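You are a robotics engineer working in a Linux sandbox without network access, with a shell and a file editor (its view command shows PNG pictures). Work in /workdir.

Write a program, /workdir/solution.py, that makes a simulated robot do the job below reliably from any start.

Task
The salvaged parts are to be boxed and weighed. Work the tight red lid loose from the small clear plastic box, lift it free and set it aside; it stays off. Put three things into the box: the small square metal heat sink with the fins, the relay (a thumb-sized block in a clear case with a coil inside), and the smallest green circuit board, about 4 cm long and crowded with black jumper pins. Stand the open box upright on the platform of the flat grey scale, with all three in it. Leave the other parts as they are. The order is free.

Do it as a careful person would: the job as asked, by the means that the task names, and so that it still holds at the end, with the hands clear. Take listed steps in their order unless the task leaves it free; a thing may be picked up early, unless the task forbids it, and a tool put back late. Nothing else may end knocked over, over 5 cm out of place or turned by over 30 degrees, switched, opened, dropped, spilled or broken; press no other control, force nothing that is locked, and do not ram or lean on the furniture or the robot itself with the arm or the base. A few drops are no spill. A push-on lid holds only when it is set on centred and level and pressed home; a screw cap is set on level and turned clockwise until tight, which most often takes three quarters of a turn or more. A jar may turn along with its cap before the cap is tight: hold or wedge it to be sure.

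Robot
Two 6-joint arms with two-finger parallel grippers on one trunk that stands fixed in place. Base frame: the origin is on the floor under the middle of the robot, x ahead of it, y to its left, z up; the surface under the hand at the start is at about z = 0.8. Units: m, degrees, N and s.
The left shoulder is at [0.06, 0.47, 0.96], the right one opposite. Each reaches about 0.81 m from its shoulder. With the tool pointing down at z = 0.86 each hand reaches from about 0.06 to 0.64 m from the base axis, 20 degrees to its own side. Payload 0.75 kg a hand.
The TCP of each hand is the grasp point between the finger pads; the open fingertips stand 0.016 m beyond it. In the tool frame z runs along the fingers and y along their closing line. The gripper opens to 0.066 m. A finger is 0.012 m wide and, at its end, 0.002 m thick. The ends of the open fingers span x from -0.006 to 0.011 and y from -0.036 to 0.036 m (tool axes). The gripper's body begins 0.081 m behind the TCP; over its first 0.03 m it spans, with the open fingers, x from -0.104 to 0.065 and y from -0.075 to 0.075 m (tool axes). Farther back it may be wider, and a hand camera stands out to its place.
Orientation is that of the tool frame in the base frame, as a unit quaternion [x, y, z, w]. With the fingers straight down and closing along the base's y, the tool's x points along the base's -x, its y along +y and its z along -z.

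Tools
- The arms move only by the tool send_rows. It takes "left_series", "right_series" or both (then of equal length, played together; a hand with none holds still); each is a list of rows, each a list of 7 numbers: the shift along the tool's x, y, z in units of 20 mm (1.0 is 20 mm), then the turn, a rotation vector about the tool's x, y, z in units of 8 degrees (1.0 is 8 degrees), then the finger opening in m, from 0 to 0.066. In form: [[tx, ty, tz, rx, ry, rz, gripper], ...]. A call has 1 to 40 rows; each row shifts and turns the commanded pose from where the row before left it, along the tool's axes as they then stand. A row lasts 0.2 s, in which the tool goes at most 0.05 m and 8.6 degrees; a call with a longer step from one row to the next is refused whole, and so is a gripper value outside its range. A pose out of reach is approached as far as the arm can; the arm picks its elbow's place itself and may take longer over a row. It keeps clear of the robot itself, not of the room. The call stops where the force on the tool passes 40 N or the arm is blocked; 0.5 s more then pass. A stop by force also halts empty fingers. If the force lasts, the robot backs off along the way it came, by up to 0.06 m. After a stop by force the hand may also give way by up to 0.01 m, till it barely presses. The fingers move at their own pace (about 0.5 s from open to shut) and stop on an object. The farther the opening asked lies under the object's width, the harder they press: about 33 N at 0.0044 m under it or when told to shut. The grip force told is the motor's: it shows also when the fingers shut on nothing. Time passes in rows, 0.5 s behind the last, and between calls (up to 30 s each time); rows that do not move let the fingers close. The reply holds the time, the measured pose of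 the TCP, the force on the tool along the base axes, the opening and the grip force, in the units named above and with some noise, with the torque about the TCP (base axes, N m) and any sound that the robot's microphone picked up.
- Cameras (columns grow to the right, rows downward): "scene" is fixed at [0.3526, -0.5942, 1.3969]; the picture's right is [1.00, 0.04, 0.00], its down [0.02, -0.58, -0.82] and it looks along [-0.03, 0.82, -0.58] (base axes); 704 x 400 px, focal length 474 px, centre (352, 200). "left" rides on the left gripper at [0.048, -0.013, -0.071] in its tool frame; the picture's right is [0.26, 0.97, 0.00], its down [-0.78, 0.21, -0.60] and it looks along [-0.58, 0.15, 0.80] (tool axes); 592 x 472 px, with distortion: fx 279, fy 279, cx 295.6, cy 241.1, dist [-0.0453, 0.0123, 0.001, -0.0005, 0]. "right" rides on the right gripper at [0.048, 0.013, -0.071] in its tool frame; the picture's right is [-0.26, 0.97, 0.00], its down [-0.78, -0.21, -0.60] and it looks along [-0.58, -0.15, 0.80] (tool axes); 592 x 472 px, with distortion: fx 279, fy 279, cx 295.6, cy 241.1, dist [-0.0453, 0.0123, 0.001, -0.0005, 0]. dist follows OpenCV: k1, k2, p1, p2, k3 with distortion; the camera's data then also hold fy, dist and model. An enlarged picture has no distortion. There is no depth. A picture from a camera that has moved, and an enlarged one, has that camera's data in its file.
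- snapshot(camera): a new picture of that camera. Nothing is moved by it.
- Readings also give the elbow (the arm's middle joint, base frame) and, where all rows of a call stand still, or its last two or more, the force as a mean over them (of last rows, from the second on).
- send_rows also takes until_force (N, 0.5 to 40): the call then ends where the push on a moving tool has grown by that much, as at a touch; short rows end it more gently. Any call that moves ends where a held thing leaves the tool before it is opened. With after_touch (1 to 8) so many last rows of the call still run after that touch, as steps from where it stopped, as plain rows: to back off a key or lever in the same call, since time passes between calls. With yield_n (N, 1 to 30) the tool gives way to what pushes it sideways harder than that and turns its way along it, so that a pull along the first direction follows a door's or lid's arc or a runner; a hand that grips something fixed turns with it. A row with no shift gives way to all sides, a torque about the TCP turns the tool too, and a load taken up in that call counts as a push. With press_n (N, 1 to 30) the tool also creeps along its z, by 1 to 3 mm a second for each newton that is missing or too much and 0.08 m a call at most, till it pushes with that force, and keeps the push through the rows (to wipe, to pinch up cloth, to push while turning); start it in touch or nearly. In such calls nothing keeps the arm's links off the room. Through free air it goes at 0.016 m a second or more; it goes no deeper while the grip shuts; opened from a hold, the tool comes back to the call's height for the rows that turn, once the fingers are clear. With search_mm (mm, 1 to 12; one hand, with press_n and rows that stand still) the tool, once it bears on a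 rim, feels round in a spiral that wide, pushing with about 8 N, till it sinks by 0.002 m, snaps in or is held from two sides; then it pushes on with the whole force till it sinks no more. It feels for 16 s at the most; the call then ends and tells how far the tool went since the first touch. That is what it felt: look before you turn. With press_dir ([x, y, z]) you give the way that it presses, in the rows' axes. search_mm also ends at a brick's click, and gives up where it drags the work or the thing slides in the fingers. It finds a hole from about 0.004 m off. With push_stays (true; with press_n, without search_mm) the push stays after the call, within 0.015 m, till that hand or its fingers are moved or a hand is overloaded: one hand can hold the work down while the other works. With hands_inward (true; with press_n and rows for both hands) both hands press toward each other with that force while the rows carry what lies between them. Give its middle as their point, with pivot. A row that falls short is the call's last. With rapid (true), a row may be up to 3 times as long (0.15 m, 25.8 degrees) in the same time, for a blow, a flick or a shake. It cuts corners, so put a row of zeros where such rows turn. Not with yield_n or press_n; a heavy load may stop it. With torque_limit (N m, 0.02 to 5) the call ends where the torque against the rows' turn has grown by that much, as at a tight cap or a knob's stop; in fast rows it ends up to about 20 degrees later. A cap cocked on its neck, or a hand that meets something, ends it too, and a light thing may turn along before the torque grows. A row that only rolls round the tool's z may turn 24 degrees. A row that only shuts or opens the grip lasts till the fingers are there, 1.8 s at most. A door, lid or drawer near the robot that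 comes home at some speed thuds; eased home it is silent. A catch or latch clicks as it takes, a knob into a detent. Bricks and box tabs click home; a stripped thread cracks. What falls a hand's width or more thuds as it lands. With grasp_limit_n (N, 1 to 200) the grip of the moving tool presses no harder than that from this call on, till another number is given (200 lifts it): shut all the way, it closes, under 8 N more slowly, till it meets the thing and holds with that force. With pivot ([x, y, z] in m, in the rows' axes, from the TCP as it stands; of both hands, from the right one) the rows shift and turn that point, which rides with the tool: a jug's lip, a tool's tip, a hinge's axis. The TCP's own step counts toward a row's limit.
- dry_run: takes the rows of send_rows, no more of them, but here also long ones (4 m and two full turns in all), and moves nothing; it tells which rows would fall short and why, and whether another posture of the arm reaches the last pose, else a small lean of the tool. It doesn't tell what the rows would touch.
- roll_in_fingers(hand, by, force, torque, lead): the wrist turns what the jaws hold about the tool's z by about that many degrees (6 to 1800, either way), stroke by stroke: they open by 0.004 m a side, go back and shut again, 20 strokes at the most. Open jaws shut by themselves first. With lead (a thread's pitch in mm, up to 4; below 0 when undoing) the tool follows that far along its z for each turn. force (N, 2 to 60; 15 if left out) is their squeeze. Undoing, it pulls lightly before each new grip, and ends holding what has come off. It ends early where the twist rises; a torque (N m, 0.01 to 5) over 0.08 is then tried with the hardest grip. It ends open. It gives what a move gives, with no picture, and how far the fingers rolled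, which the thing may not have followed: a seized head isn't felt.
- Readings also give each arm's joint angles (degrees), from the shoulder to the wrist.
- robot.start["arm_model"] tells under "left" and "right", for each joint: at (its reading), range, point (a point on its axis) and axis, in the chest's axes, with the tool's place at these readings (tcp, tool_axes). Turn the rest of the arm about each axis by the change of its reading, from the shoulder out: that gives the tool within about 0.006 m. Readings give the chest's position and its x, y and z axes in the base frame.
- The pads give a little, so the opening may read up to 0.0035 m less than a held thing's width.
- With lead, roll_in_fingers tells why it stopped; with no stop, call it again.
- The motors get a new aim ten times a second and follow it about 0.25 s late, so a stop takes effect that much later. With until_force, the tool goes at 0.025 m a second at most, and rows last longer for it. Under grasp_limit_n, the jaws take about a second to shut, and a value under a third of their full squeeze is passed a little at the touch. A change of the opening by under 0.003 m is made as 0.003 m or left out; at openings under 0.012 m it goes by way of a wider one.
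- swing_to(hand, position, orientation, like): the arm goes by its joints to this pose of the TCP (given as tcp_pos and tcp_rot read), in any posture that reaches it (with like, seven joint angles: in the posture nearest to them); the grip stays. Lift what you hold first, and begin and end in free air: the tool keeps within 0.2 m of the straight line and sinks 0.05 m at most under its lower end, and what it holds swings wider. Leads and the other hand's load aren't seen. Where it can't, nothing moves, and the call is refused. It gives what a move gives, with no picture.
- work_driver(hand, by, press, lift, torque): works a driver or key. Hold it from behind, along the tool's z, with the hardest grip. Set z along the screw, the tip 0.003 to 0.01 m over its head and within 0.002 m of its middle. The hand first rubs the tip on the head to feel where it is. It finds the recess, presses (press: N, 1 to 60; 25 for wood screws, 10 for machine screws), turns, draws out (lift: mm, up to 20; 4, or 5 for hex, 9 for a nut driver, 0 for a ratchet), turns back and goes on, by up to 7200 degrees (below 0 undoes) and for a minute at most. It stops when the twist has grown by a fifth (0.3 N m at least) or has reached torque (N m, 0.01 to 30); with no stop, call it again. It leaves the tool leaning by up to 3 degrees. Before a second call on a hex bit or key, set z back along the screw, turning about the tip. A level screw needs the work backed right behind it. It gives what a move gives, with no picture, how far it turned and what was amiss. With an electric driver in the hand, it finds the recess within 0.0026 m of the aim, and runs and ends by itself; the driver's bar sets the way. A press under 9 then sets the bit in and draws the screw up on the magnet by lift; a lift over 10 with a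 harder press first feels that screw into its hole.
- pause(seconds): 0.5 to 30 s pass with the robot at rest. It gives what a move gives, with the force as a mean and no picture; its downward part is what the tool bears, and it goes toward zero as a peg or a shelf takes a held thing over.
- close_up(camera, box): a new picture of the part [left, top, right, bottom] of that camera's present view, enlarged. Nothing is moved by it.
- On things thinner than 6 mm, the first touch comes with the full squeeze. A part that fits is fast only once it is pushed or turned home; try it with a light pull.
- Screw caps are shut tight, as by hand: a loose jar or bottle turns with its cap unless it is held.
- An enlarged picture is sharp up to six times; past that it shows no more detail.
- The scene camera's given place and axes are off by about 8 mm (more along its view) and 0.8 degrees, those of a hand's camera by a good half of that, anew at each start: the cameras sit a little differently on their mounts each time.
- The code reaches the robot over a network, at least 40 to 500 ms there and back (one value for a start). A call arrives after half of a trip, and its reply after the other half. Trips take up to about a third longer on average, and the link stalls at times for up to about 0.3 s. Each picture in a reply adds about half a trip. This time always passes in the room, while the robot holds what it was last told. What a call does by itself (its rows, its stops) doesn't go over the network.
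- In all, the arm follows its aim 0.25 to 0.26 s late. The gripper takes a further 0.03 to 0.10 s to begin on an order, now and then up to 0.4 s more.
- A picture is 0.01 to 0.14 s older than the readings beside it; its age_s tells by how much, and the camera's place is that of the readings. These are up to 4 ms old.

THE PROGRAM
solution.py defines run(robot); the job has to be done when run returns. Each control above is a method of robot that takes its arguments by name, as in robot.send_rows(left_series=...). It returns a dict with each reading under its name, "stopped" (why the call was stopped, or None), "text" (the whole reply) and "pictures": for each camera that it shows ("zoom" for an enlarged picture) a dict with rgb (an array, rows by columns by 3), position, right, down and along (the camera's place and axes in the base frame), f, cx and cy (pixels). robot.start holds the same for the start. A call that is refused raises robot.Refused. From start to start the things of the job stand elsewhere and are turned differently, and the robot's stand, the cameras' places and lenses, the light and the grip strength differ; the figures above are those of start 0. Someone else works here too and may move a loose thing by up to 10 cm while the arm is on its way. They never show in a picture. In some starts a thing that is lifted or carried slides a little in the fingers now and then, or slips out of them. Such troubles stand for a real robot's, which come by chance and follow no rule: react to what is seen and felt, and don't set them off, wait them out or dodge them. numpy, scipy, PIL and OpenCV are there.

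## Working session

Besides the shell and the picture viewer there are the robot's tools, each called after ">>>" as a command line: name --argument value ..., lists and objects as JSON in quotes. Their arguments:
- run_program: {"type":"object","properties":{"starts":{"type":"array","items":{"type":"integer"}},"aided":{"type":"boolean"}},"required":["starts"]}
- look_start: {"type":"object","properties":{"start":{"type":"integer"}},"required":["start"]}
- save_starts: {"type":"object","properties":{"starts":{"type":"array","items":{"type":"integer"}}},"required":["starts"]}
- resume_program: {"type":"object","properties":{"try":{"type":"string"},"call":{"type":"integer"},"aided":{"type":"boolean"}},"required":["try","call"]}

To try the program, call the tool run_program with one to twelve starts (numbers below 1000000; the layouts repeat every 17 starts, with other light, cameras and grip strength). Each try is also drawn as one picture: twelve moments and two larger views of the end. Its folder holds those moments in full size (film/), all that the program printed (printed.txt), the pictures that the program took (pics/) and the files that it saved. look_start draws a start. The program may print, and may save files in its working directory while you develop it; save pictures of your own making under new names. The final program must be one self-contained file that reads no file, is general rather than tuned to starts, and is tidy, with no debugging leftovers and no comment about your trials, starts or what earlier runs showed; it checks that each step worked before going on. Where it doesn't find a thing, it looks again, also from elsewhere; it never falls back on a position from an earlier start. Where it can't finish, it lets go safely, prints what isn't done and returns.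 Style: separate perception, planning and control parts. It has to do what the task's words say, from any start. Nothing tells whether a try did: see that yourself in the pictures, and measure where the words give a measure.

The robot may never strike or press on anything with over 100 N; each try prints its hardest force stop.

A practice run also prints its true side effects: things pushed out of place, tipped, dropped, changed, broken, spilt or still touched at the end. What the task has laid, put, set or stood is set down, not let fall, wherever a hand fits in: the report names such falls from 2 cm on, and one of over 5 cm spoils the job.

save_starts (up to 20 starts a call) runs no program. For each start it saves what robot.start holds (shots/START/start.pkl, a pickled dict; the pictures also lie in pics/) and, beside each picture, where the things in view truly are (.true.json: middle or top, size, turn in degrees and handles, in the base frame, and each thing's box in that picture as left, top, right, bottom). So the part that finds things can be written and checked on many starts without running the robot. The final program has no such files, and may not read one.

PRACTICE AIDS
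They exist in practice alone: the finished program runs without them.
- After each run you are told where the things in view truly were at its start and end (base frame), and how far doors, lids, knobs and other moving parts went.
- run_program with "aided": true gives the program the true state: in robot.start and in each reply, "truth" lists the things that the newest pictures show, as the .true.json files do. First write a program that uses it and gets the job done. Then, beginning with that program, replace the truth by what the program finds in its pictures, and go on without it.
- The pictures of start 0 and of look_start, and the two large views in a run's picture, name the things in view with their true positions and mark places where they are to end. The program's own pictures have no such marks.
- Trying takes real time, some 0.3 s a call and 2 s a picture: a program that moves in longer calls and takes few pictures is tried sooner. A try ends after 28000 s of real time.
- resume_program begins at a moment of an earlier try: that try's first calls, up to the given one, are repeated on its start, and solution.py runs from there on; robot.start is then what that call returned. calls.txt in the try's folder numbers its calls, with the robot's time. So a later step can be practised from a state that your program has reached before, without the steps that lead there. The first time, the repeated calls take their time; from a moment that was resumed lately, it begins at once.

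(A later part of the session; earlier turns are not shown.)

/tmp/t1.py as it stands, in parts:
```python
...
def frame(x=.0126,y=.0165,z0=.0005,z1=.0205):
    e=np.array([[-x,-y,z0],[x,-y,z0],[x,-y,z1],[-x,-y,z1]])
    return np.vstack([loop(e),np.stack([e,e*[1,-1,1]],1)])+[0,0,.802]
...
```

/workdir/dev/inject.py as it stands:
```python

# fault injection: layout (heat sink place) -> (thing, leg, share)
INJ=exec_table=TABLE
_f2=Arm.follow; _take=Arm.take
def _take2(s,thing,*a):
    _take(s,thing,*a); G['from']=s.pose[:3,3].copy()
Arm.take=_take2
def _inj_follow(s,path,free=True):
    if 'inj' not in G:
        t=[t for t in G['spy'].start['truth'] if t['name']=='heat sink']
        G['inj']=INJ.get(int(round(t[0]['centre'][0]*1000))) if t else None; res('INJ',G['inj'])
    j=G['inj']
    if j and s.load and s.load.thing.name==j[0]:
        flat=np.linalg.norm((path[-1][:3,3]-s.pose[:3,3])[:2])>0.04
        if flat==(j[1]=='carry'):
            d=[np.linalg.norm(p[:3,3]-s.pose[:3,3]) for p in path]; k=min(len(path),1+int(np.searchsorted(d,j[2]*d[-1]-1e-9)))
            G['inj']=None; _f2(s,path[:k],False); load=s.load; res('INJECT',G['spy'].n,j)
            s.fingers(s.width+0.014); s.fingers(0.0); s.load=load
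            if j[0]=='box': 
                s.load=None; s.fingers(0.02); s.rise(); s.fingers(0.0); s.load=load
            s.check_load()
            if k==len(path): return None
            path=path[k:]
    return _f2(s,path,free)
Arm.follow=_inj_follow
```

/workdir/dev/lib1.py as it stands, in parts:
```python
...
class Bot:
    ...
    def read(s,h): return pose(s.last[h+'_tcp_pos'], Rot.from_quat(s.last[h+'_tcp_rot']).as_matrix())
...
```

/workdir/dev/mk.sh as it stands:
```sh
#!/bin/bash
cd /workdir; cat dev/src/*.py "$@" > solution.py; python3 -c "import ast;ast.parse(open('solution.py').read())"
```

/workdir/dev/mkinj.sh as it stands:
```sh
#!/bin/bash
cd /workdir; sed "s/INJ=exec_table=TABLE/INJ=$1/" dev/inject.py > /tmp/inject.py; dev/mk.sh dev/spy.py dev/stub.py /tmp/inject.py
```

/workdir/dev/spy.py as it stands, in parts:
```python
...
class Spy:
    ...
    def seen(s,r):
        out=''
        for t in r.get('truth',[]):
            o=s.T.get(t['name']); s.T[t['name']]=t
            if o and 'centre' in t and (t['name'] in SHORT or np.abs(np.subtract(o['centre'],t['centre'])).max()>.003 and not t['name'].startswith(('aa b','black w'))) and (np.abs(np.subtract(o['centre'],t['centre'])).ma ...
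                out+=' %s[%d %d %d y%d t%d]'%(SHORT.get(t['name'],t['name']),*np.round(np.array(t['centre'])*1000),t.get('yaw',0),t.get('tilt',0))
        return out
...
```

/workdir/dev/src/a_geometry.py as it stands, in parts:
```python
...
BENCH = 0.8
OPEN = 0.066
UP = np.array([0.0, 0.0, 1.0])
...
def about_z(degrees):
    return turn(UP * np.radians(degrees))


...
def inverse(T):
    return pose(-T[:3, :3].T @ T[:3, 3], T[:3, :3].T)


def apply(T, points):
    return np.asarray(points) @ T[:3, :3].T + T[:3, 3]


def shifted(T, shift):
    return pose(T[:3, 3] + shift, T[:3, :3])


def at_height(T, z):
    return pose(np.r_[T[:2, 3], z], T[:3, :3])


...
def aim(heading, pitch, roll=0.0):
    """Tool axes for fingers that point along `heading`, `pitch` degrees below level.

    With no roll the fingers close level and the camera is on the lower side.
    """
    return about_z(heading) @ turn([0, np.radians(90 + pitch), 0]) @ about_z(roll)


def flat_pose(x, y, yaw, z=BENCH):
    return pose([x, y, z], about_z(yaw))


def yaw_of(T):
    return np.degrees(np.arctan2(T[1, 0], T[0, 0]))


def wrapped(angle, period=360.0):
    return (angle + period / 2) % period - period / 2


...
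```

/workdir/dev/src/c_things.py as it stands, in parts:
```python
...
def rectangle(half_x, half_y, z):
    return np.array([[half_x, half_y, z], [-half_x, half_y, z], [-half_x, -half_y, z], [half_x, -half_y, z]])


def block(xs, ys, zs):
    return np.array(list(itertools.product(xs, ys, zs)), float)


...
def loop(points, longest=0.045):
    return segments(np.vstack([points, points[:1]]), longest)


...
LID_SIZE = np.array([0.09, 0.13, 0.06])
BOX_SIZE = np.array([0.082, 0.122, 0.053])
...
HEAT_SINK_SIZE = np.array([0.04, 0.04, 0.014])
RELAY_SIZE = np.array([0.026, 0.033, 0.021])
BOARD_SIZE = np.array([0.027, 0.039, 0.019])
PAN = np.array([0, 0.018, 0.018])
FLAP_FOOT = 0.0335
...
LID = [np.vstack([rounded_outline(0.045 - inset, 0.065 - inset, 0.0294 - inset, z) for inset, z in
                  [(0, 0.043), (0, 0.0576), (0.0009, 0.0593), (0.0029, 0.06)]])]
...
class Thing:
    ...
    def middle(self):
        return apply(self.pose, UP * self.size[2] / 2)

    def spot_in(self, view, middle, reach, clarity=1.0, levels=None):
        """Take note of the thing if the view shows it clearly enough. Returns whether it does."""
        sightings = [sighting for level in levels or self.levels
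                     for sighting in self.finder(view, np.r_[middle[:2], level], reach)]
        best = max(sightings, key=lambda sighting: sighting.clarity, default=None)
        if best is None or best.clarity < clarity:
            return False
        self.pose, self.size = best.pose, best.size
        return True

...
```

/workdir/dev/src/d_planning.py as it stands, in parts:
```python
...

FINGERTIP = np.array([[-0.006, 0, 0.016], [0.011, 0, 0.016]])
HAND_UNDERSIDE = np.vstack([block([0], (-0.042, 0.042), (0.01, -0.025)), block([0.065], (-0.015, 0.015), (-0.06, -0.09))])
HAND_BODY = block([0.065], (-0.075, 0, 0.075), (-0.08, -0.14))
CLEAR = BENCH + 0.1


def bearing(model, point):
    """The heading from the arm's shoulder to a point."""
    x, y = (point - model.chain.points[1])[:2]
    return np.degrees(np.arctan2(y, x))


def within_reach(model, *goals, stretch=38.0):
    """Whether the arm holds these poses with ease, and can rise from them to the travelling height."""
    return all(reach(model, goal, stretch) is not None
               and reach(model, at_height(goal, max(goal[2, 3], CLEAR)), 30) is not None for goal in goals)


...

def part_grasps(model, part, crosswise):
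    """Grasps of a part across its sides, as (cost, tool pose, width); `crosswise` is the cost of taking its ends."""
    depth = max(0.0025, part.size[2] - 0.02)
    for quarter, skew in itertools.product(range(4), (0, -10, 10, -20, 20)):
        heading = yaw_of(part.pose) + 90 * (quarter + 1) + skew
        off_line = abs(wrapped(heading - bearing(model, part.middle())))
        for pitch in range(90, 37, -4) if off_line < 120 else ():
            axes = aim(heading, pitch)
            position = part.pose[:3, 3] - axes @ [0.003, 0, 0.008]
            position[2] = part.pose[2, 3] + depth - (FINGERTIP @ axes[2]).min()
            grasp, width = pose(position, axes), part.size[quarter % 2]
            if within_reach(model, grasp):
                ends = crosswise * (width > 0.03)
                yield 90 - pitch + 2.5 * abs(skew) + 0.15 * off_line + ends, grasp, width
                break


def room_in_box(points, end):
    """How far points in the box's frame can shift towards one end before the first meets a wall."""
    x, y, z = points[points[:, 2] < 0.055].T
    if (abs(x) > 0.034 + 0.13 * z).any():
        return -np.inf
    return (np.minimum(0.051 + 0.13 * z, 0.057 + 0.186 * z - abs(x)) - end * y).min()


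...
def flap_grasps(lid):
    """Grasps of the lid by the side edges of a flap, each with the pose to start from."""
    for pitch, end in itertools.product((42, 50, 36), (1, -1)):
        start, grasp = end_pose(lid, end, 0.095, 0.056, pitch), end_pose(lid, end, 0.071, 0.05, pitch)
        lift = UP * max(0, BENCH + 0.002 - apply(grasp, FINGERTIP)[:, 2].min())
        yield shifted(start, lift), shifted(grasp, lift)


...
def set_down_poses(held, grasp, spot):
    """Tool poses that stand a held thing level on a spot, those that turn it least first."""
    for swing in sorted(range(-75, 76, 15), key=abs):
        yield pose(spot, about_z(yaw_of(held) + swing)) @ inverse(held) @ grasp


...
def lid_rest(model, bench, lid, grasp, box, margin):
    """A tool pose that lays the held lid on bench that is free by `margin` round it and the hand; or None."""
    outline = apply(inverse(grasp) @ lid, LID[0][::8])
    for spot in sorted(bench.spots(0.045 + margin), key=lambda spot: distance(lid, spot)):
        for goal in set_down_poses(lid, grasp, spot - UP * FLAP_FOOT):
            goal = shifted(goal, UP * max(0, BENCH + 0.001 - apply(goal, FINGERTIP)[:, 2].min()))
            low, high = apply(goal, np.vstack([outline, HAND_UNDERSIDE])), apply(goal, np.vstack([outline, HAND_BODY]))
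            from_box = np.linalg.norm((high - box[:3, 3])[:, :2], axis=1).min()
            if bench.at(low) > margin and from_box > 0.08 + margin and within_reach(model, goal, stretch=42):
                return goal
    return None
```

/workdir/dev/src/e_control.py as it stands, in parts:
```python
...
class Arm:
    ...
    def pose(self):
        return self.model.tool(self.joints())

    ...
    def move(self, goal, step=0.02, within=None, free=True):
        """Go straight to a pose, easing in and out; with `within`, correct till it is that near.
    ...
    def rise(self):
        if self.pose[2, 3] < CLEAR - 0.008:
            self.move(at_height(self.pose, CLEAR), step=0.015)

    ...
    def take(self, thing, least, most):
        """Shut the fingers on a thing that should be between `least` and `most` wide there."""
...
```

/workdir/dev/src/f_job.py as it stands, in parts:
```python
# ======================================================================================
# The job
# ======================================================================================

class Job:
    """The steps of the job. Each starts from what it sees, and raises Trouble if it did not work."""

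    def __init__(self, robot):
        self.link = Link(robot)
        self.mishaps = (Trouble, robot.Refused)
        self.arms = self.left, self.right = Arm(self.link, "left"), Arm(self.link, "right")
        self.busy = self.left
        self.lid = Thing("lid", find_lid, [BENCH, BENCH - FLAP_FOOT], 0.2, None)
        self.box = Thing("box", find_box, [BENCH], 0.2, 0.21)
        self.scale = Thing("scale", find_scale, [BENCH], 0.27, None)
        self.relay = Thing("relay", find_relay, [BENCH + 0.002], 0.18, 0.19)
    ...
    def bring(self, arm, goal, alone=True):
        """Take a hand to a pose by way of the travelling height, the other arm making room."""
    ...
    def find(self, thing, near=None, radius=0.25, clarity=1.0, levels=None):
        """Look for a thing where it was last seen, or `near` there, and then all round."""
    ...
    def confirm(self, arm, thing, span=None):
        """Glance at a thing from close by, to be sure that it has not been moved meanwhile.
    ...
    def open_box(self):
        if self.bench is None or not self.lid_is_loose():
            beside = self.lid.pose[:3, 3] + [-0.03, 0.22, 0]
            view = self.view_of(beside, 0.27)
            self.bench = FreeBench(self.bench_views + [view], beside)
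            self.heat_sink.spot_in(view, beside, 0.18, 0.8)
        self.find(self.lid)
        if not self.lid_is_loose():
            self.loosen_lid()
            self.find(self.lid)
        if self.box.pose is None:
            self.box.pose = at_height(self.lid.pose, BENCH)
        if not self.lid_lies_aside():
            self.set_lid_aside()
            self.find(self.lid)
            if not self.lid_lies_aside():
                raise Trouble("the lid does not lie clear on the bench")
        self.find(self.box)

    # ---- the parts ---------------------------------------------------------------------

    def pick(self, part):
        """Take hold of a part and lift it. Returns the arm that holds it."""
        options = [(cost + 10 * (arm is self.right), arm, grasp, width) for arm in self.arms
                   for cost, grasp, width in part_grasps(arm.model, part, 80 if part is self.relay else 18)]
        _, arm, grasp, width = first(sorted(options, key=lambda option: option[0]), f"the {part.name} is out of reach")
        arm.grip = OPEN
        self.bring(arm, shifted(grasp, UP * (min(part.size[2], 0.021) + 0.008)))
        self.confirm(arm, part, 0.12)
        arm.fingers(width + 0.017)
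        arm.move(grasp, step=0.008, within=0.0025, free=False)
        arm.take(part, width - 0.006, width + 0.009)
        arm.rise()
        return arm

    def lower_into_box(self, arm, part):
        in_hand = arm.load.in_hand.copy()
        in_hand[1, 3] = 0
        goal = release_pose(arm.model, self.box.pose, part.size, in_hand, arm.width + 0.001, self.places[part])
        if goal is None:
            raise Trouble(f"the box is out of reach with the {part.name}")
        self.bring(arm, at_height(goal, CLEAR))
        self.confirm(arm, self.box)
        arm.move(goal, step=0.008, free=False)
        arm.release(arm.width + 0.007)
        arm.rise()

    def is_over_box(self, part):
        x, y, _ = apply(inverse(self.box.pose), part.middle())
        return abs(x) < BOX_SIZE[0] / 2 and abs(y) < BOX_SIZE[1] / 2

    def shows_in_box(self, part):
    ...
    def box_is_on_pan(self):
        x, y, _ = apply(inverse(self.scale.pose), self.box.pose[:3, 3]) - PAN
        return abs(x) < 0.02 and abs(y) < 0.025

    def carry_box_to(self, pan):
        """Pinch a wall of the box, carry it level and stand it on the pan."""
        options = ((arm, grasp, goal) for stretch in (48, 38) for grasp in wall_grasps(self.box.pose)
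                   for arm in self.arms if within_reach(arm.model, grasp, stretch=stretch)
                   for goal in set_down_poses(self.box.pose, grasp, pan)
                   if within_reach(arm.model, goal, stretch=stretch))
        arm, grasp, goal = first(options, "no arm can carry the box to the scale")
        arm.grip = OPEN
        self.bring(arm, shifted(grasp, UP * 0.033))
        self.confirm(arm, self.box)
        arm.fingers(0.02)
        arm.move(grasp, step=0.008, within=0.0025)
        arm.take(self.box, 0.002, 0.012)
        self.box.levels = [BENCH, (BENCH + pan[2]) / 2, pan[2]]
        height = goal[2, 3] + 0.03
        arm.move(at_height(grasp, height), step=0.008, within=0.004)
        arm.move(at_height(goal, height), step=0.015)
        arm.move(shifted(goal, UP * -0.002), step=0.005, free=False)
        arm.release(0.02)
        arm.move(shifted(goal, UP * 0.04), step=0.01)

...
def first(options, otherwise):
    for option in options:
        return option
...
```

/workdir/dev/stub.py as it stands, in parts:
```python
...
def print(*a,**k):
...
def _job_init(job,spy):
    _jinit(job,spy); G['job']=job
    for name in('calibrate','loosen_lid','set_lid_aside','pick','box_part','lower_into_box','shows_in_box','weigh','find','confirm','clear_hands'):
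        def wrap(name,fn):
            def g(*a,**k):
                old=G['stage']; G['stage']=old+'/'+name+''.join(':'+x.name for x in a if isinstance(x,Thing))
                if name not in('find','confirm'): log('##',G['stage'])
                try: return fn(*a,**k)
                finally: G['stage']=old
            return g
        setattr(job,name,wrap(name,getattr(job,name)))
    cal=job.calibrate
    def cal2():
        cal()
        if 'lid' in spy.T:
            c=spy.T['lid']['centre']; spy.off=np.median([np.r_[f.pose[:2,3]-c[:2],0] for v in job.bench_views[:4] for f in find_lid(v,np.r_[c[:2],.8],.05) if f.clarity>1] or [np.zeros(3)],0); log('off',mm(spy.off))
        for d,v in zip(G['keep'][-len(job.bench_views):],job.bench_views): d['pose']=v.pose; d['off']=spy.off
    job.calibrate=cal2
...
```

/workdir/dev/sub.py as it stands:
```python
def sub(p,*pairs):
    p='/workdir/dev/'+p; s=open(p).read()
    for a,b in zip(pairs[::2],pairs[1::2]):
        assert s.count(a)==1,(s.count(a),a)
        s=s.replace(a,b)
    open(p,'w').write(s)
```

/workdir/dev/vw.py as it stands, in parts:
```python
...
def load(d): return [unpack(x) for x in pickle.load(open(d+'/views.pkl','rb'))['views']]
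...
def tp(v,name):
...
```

```bash
cd /workdir && python3 - <<'E'
exec(open('dev/sub.py').read())
s=open('dev/src/d_planning.py').read()
a=s.index('def part_grasps'); b=s.index('def room_in_box')
s=s[:a]+'''def gaps(points, T, size):
    """How far each point is beside, and how far above, a thing with round corners; below zero inside."""
    local = apply(inverse(T), np.atleast_2d(points))
    beside = np.linalg.norm(np.maximum(abs(local[:, :2]) - size[:2] / 2 + 0.025, 0), axis=1) - 0.025
    return beside, local[:, 2] - size[2]


def clearance(points, T, size):
    return np.maximum(*gaps(points, T, size)).min()


def hand_points(opening):
    """Points on the fingers and the underside of the hand, in the tool frame."""
    return np.vstack([block(xs, np.outer((-1, 1), (opening / 2, opening / 2 + thickness)).ravel(), [z])
                      for z, thickness, *xs in FINGER_SECTIONS] + [HAND_UNDERSIDE])


def part_grasps(model, part, crosswise, obstacles):
    """Grasps of a part across its sides; `crosswise` is the cost of taking it by its ends."""
    depth = max(0.0025, part.size[2] - 0.02)
    for quarter, skew in itertools.product(range(4), (0, -10, 10, -20, 20)):
        heading = yaw_of(part.pose) + 90 * (quarter + 1) + skew
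        off_line = abs(wrapped(heading - bearing(model, part.middle())))
        width = part.size[quarter % 2]
        cost = 2.5 * abs(skew) + 0.15 * off_line + crosswise * (width > 0.03)
        for pitch in range(90, 37, -4) if off_line < 120 else ():
            axes = aim(heading, pitch)
            position = part.pose[:3, 3] - axes @ [0.003, 0, 0.008]
            position[2] = part.pose[2, 3] + depth - (FINGERTIP @ axes[2]).min()
            grasp, start = pose(position, axes), pose(position + UP * (min(part.size[2], 0.021) + 0.008), axes)
            if within_reach(model, grasp):
                sweep = np.vstack([apply(start, hand_points(OPEN)), apply(grasp, hand_points(width + PLAY))])
                squeeze = sum(max(0, 0.004 - clearance(sweep, thing.pose, thing.size)) for thing in obstacles)
                yield Grasp(cost + 90 - pitch + 4000 * squeeze, start, grasp, width, sweep)
                if not squeeze:
                    break


def roomier_spot(box, things):
    """A place a little way off, where the box stands as far as it can from these things."""
    points = np.vstack([thing.outline() for thing in things])
    options = [shifted(box, about_z(heading) @ [0.045, 0, 0]) for heading in range(0, 360, 30)]
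    return max(options, key=lambda T: clearance(points, T, BOX_SIZE))[:3, 3]


'''+s[b:]
open('dev/src/d_planning.py','w').write(s)
sub('src/d_planning.py','''FINGERTIP = np.array([[-0.006, 0, 0.016], [0.011, 0, 0.016]])
HAND_UNDERSIDE = np.vstack([block([0], (-0.042, 0.042), (0.01, -0.025)), block([0.065], (-0.015, 0.015), (-0.06, -0.09))])
HAND_BODY = block([0.065], (-0.075, 0, 0.075), (-0.08, -0.14))
CLEAR = BENCH + 0.1


''','',
'''# ======================================================================================

def reach(''','''# ======================================================================================

CLEAR = BENCH + 0.1     # the height at which a hand travels
PLAY = 0.017            # how much wider than a part the fingers come down round it

# The hand in its tool frame. A section of a finger is (z, thickness, least x, most x).
FINGER_SECTIONS = np.linspace([0.016, 0.002, -0.006, 0.011], [-0.05, 0.028, -0.025, 0.023], 12)
FINGERTIP = np.array([[-0.006, 0, 0.016], [0.011, 0, 0.016]])
HAND_UNDERSIDE = block([0.065], (-0.015, 0.015), (-0.06, -0.09))
HAND_BODY = block([0.065], (-0.075, 0, 0.075), (-0.08, -0.14))

Grasp = collections.namedtuple("Grasp", "cost start pose width sweep")


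def reach(''',
'''    """Grasps of the lid by the side edges of a flap, each with the pose to start from."""
    for pitch, end in itertools.product((42, 50, 36), (1, -1)):
''','''    """Grasps of the lid by the side edges of a flap, each with the pose to start from.

    The hand comes steeply enough to stay off the bench, also where the lid lies askew.
    """
    for pitch, end in itertools.product((42, 50, 36, 60, 70), (1, -1)):
''',
'''        yield shifted(start, lift), shifted(grasp, lift)
''','''        if grasp[2, 2] < -np.sin(np.radians(35)):
            yield shifted(start, lift), shifted(grasp, lift)
''',
'''    outline = apply(inverse(grasp) @ lid, LID[0][::8])
''','''    outline = apply(inverse(grasp) @ lid, LID[0][::8])
    fingers = block([0], (-0.042, 0.042), (0.01, -0.025))
''',
'''            low, high = apply(goal, np.vstack([outline, HAND_UNDERSIDE])), apply(goal, np.vstack([outline, HAND_BODY]))
''','''            low = apply(goal, np.vstack([outline, fingers, HAND_UNDERSIDE]))
            high = apply(goal, np.vstack([outline, HAND_BODY]))
''')
sub('src/c_things.py','''    def spot_in(self, view''','''    def outline(self):
        return apply(self.pose, loop(rectangle(*self.size[:2] / 2, 0), 0.02)[:, 0])

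    def spot_in(self, view''')
s=open('dev/src/f_job.py').read()
a=s.index('    def pick(self, part)'); b=s.index('    def lower_into_box')
s=s[:a]+'''    def best_grasp(self, part):
        crosswise = 80 if part is self.relay else 18
        options = [(arm, grasp) for arm in self.arms
                   for grasp in part_grasps(arm.model, part, crosswise, (self.box, self.lid))]
        options.sort(key=lambda option: option[1].cost + 10 * (option[0] is self.right))
        return first(options, f"the {part.name} is out of reach")

    def make_room(self, part):
        """Stand the box a little further from a part that lies too near it to be taken."""
        others = [other for other in self.places if other.pose is not None and not self.is_over_box(other)]
        self.carry_box_to(roomier_spot(self.box.pose, [part, self.lid] + others))
        self.find(self.box)
        self.find(part)

    def pick(self, part):
        """Take hold of a part and lift it. Returns the arm that holds it."""
        arm, grasp = self.best_grasp(part)
        if clearance(np.vstack([grasp.sweep, part.outline()]), self.box.pose, BOX_SIZE) < 0.001:
            self.make_room(part)
            arm, grasp = self.best_grasp(part)
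        arm.grip = OPEN
        self.bring(arm, grasp.start)
        self.confirm(arm, part, 0.12)
        arm.fingers(grasp.width + PLAY)
        arm.move(grasp.pose, step=0.008, within=0.0025, free=False)
        arm.take(part, grasp.width - 0.006, grasp.width + 0.009)
        arm.rise()
        return arm

'''+s[b:]
open('dev/src/f_job.py','w').write(s)
sub('src/f_job.py','''        x, y, _ = apply(inverse(self.box.pose), part.middle())
        return abs(x) < BOX_SIZE[0] / 2 and abs(y) < BOX_SIZE[1] / 2
''','''        beside, _ = gaps(part.middle(), self.box.pose, BOX_SIZE)
        return beside[0] < -0.003
''',
'''    def carry_box_to(self, pan):
        """Pinch a wall of the box, carry it level and stand it on the pan."""''','''    def carry_box_to(self, spot):
        """Pinch a wall of the box, carry it level and stand it on a spot."""''',
'set_down_poses(self.box.pose, grasp, pan)','set_down_poses(self.box.pose, grasp, spot)',
'"no arm can carry the box to the scale"','"no arm can carry the box"',
'''        self.box.levels = [BENCH, (BENCH + pan[2]) / 2, pan[2]]
        height''','''        height''',
'''        self.find(self.box)
        if not self.box_is_on_pan():
            pan = apply(self.scale.pose, PAN)
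''','''        self.find(self.box, clarity=0.9)
        if not self.box_is_on_pan():
            pan = apply(self.scale.pose, PAN)
            self.box.levels = [BENCH, (BENCH + pan[2]) / 2, pan[2]]
''')
E
sed -i "s/'weigh','find'/'weigh','make_room','find'/" dev/stub.py
dev/mk.sh dev/spy.py dev/stub.py
cat > dev/e28.py <<'E'
exec(open('/workdir/dev/vw.py').read())
import glob
class R: start=pickle.load(open('shots/0/start.pkl','rb'))
job=Job(R); seen=set()
for r in sorted(sum([glob.glob(g) for g in sys.argv[1:]],[]))[::-1]:
    st=int(r.split('start')[1])
    if st%17 in seen: continue
    seen.add(st%17)
    V=pickle.load(open(r+'/views.pkl','rb'))['views']; o='%d '%(st%17)
    for part,size in((job.relay,RELAY_SIZE),(job.board,BOARD_SIZE),(job.heat_sink,HEAT_SINK_SIZE)):
        d=[v for v in V if v['stage'].endswith('pick:%s/confirm:%s'%(part.name,part.name))][-1]
        class v: T=d['T']; off=np.zeros(3)
        part.pose=tp(v,part.name); part.size=size; job.box.pose=tp(v,'box'); job.box.size=BOX_SIZE; job.lid.pose=at_height(tp(v,'lid'),BENCH-FLAP_FOOT); job.lid.size=LID_SIZE
        arm,g=job.best_grasp(part); g0=min((g for a in job.arms for g in part_grasps(a.model,part,80 if part is job.relay else 18,())),key=lambda g:g.cost)
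        o+=' %s %s p%.0f c%.0f/%.0f box%.0f lid%.0f |'%(part.name[:2],arm.name[0],np.degrees(np.arcsin(-g.pose[2,2])),g.cost,g0.cost,1000*clearance(g.sweep,job.box.pose,BOX_SIZE),1000*clearance(g.sweep,job.lid.pose,LID_SIZE))
    print(o)
E
python3 dev/e28.py 'runs/03[6-9]*' 'runs/040*'
```

```text
Traceback (most recent call last):
  File "/workdir/dev/e28.py", line 4, in <module>
    job=Job(R); seen=set()
  File "<string>", line 1216, in __init__
AttributeError: type object 'R' has no attribute 'Refused'
```

```bash
cd /workdir && sed -i "s/^class R: start=/class R: Refused=KeyError; start=/" dev/e28.py && time python3 dev/e28.py 'runs/03[6-9]*' 'runs/040*'
```

```text
1  re l p38 c59/59 box21 lid156 | ci l p82 c27/27 box69 lid121 | he l p90 c21/21 box70 lid58 |
0  re l p70 c26/26 box43 lid183 | ci l p90 c3/3 box74 lid121 | he l p90 c21/21 box20 lid37 |
16  re l p58 c38/38 box33 lid175 | ci l p90 c8/8 box58 lid152 | he l p90 c22/22 box16 lid18 |
15  re l p38 c58/58 box19 lid140 | ci l p70 c27/27 box62 lid117 | he l p90 c19/19 box131 lid23 |
13  re l p58 c38/38 box31 lid171 | ci l p90 c13/13 box78 lid154 | he l p90 c21/21 box112 lid39 |
9  re l p70 c26/26 box45 lid280 | ci l p90 c7/7 box43 lid203 | he l p90 c23/23 box140 lid19 |
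4  re l p58 c38/38 box31 lid247 | ci l p86 c14/14 box64 lid175 | he l p90 c22/22 box78 lid36 |
11  re l p54 c41/41 box28 lid166 | ci l p86 c10/10 box55 lid151 | he l p90 c19/19 box19 lid26 |
14  re r p42 c53/53 box21 lid166 | ci l p70 c27/27 box42 lid136 | he l p90 c24/24 box153 lid41 |
12  re l p54 c41/41 box28 lid318 | ci l p82 c27/27 box62 lid238 | he l p90 c18/18 box126 lid17 |
10  re l p58 c38/38 box31 lid170 | ci l p90 c6/6 box55 lid148 | he l p90 c18/18 box20 lid21 |
8  re l p38 c59/59 box20 lid144 | ci l p90 c7/7 box50 lid54 | he l p90 c19/19 box105 lid15 |
3  re l p58 c38/38 box29 lid161 | ci l p90 c12/12 box112 lid46 | he l p90 c19/19 box59 lid13 |
5  re l p38 c58/58 box18 lid278 | ci l p86 c10/10 box41 lid166 | he l p90 c20/20 box84 lid16 |
7  re l p38 c58/58 box17 lid143 | ci l p86 c23/23 box114 lid120 | he l p90 c21/21 box105 lid20 |
6  re l p70 c26/26 box47 lid158 | ci l p90 c2/2 box67 lid112 | he l p90 c21/21 box32 lid44 |
2  re l p58 c38/38 box31 lid163 | ci l p90 c9/9 box54 lid137 | he l p90 c22/22 box8 lid26 |
real	0m7.993s
user	0m7.968s
sys	0m0.160s
```

```bash
cd /workdir && cat > dev/e29.py <<'E'
exec(open('/workdir/dev/vw.py').read())
class R: Refused=KeyError; start=pickle.load(open('shots/0/start.pkl','rb'))
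job=Job(R); job.box.size=BOX_SIZE; job.lid.size=LID_SIZE; job.lid.pose=flat_pose(.2,.5,0); job.relay.size=RELAY_SIZE
for x,y in((.42,.03),(.47,.08),(.42,-.02),(.47,.03),(.47,-.02)):
    job.box.pose=flat_pose(x,y,0); o='%.2f %.2f:'%(x,y)
    for dx,yaw in ((0,-83),(.01,-83),(.02,-83),(.03,-83),(.05,-83),(0,-50),(0,-20),(0,10),(0,40),(0,70)):
        job.relay.pose=flat_pose(x+.178+dx,y+.012,yaw,.802)
        try: arm,g=job.best_grasp(job.relay); o+=' %s p%.0f w%.0f c%.0f|'%(arm.name[0],np.degrees(np.arcsin(-g.pose[2,2])),g.width*1000,g.cost)
        except Trouble: o+=' NONE|'
    print(o)
E
python3 dev/e29.py; for d in runs/03[6-9]* runs/040*; do grep -m1 -A1 'pick:relay' $d/log.txt | tail -1 | sed -E 's/ +/ /g; s/F\[.*q/q/' | cut -d' ' -f3-9; done | awk '{print $1,$3,$4,$6}' | sort -k4 | awk '{print $1,$4}' | uniq -c | tr '\n' ';'; grep -h "parts box middle" -r runs/03[6-9]*/printed.txt | head -2
```

```text
0.42 0.03: l p38 w26 c59| l p46 w26 c74| l p42 w26 c78| l p38 w26 c82| l p38 w26 c105| r p38 w26 c53| r p38 w26 c103| l p46 w26 c50| l p58 w26 c34| l p58 w26 c35|
0.47 0.08: l p38 w26 c58| l p46 w26 c73| l p42 w26 c77| l p38 w26 c81| NONE| l p54 w33 c119| l p54 w33 c118| l p42 w26 c79| l p54 w26 c39| l p54 w26 c38|
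0.42 -0.02: r p42 w26 c53| r p38 w26 c57| r p42 w26 c76| r p38 w26 c80| NONE| r p50 w26 c40| r p42 w26 c52| l p38 w26 c81| l p46 w26 c45| l p42 w26 c51|
0.47 0.03: l p38 w26 c105| l p38 w26 c105| NONE| NONE| NONE| l p42 w33 c130| l p42 w33 c130| l p38 w26 c106| l p42 w26 c50| l p42 w26 c50|
0.47 -0.02: NONE| NONE| NONE| NONE| NONE| r p38 w26 c52| NONE| r p38 w33 c183| r p38 w33 c132| NONE|
      1 L 1079.;      1 L 1080.6];      1 L ];      1 L pitch38;      5 L pitch42;      2 L pitch46;      1 L pitch53;      1 L pitch54;      9 L pitch58;     10 L pitch62;      3 L pitch70;      3 L pitch74;
```

```bash
cd /workdir && dev/mkinj.sh "{343:('lid','carry',.25),401:('box','carry',.55),421:('relay','carry',.45),382:('circuit board','carry',.65),457:('heat sink','carry',.75),489:('relay','lift',1),406:('relay','lift',.7)}"
```

```text
(no output)
```

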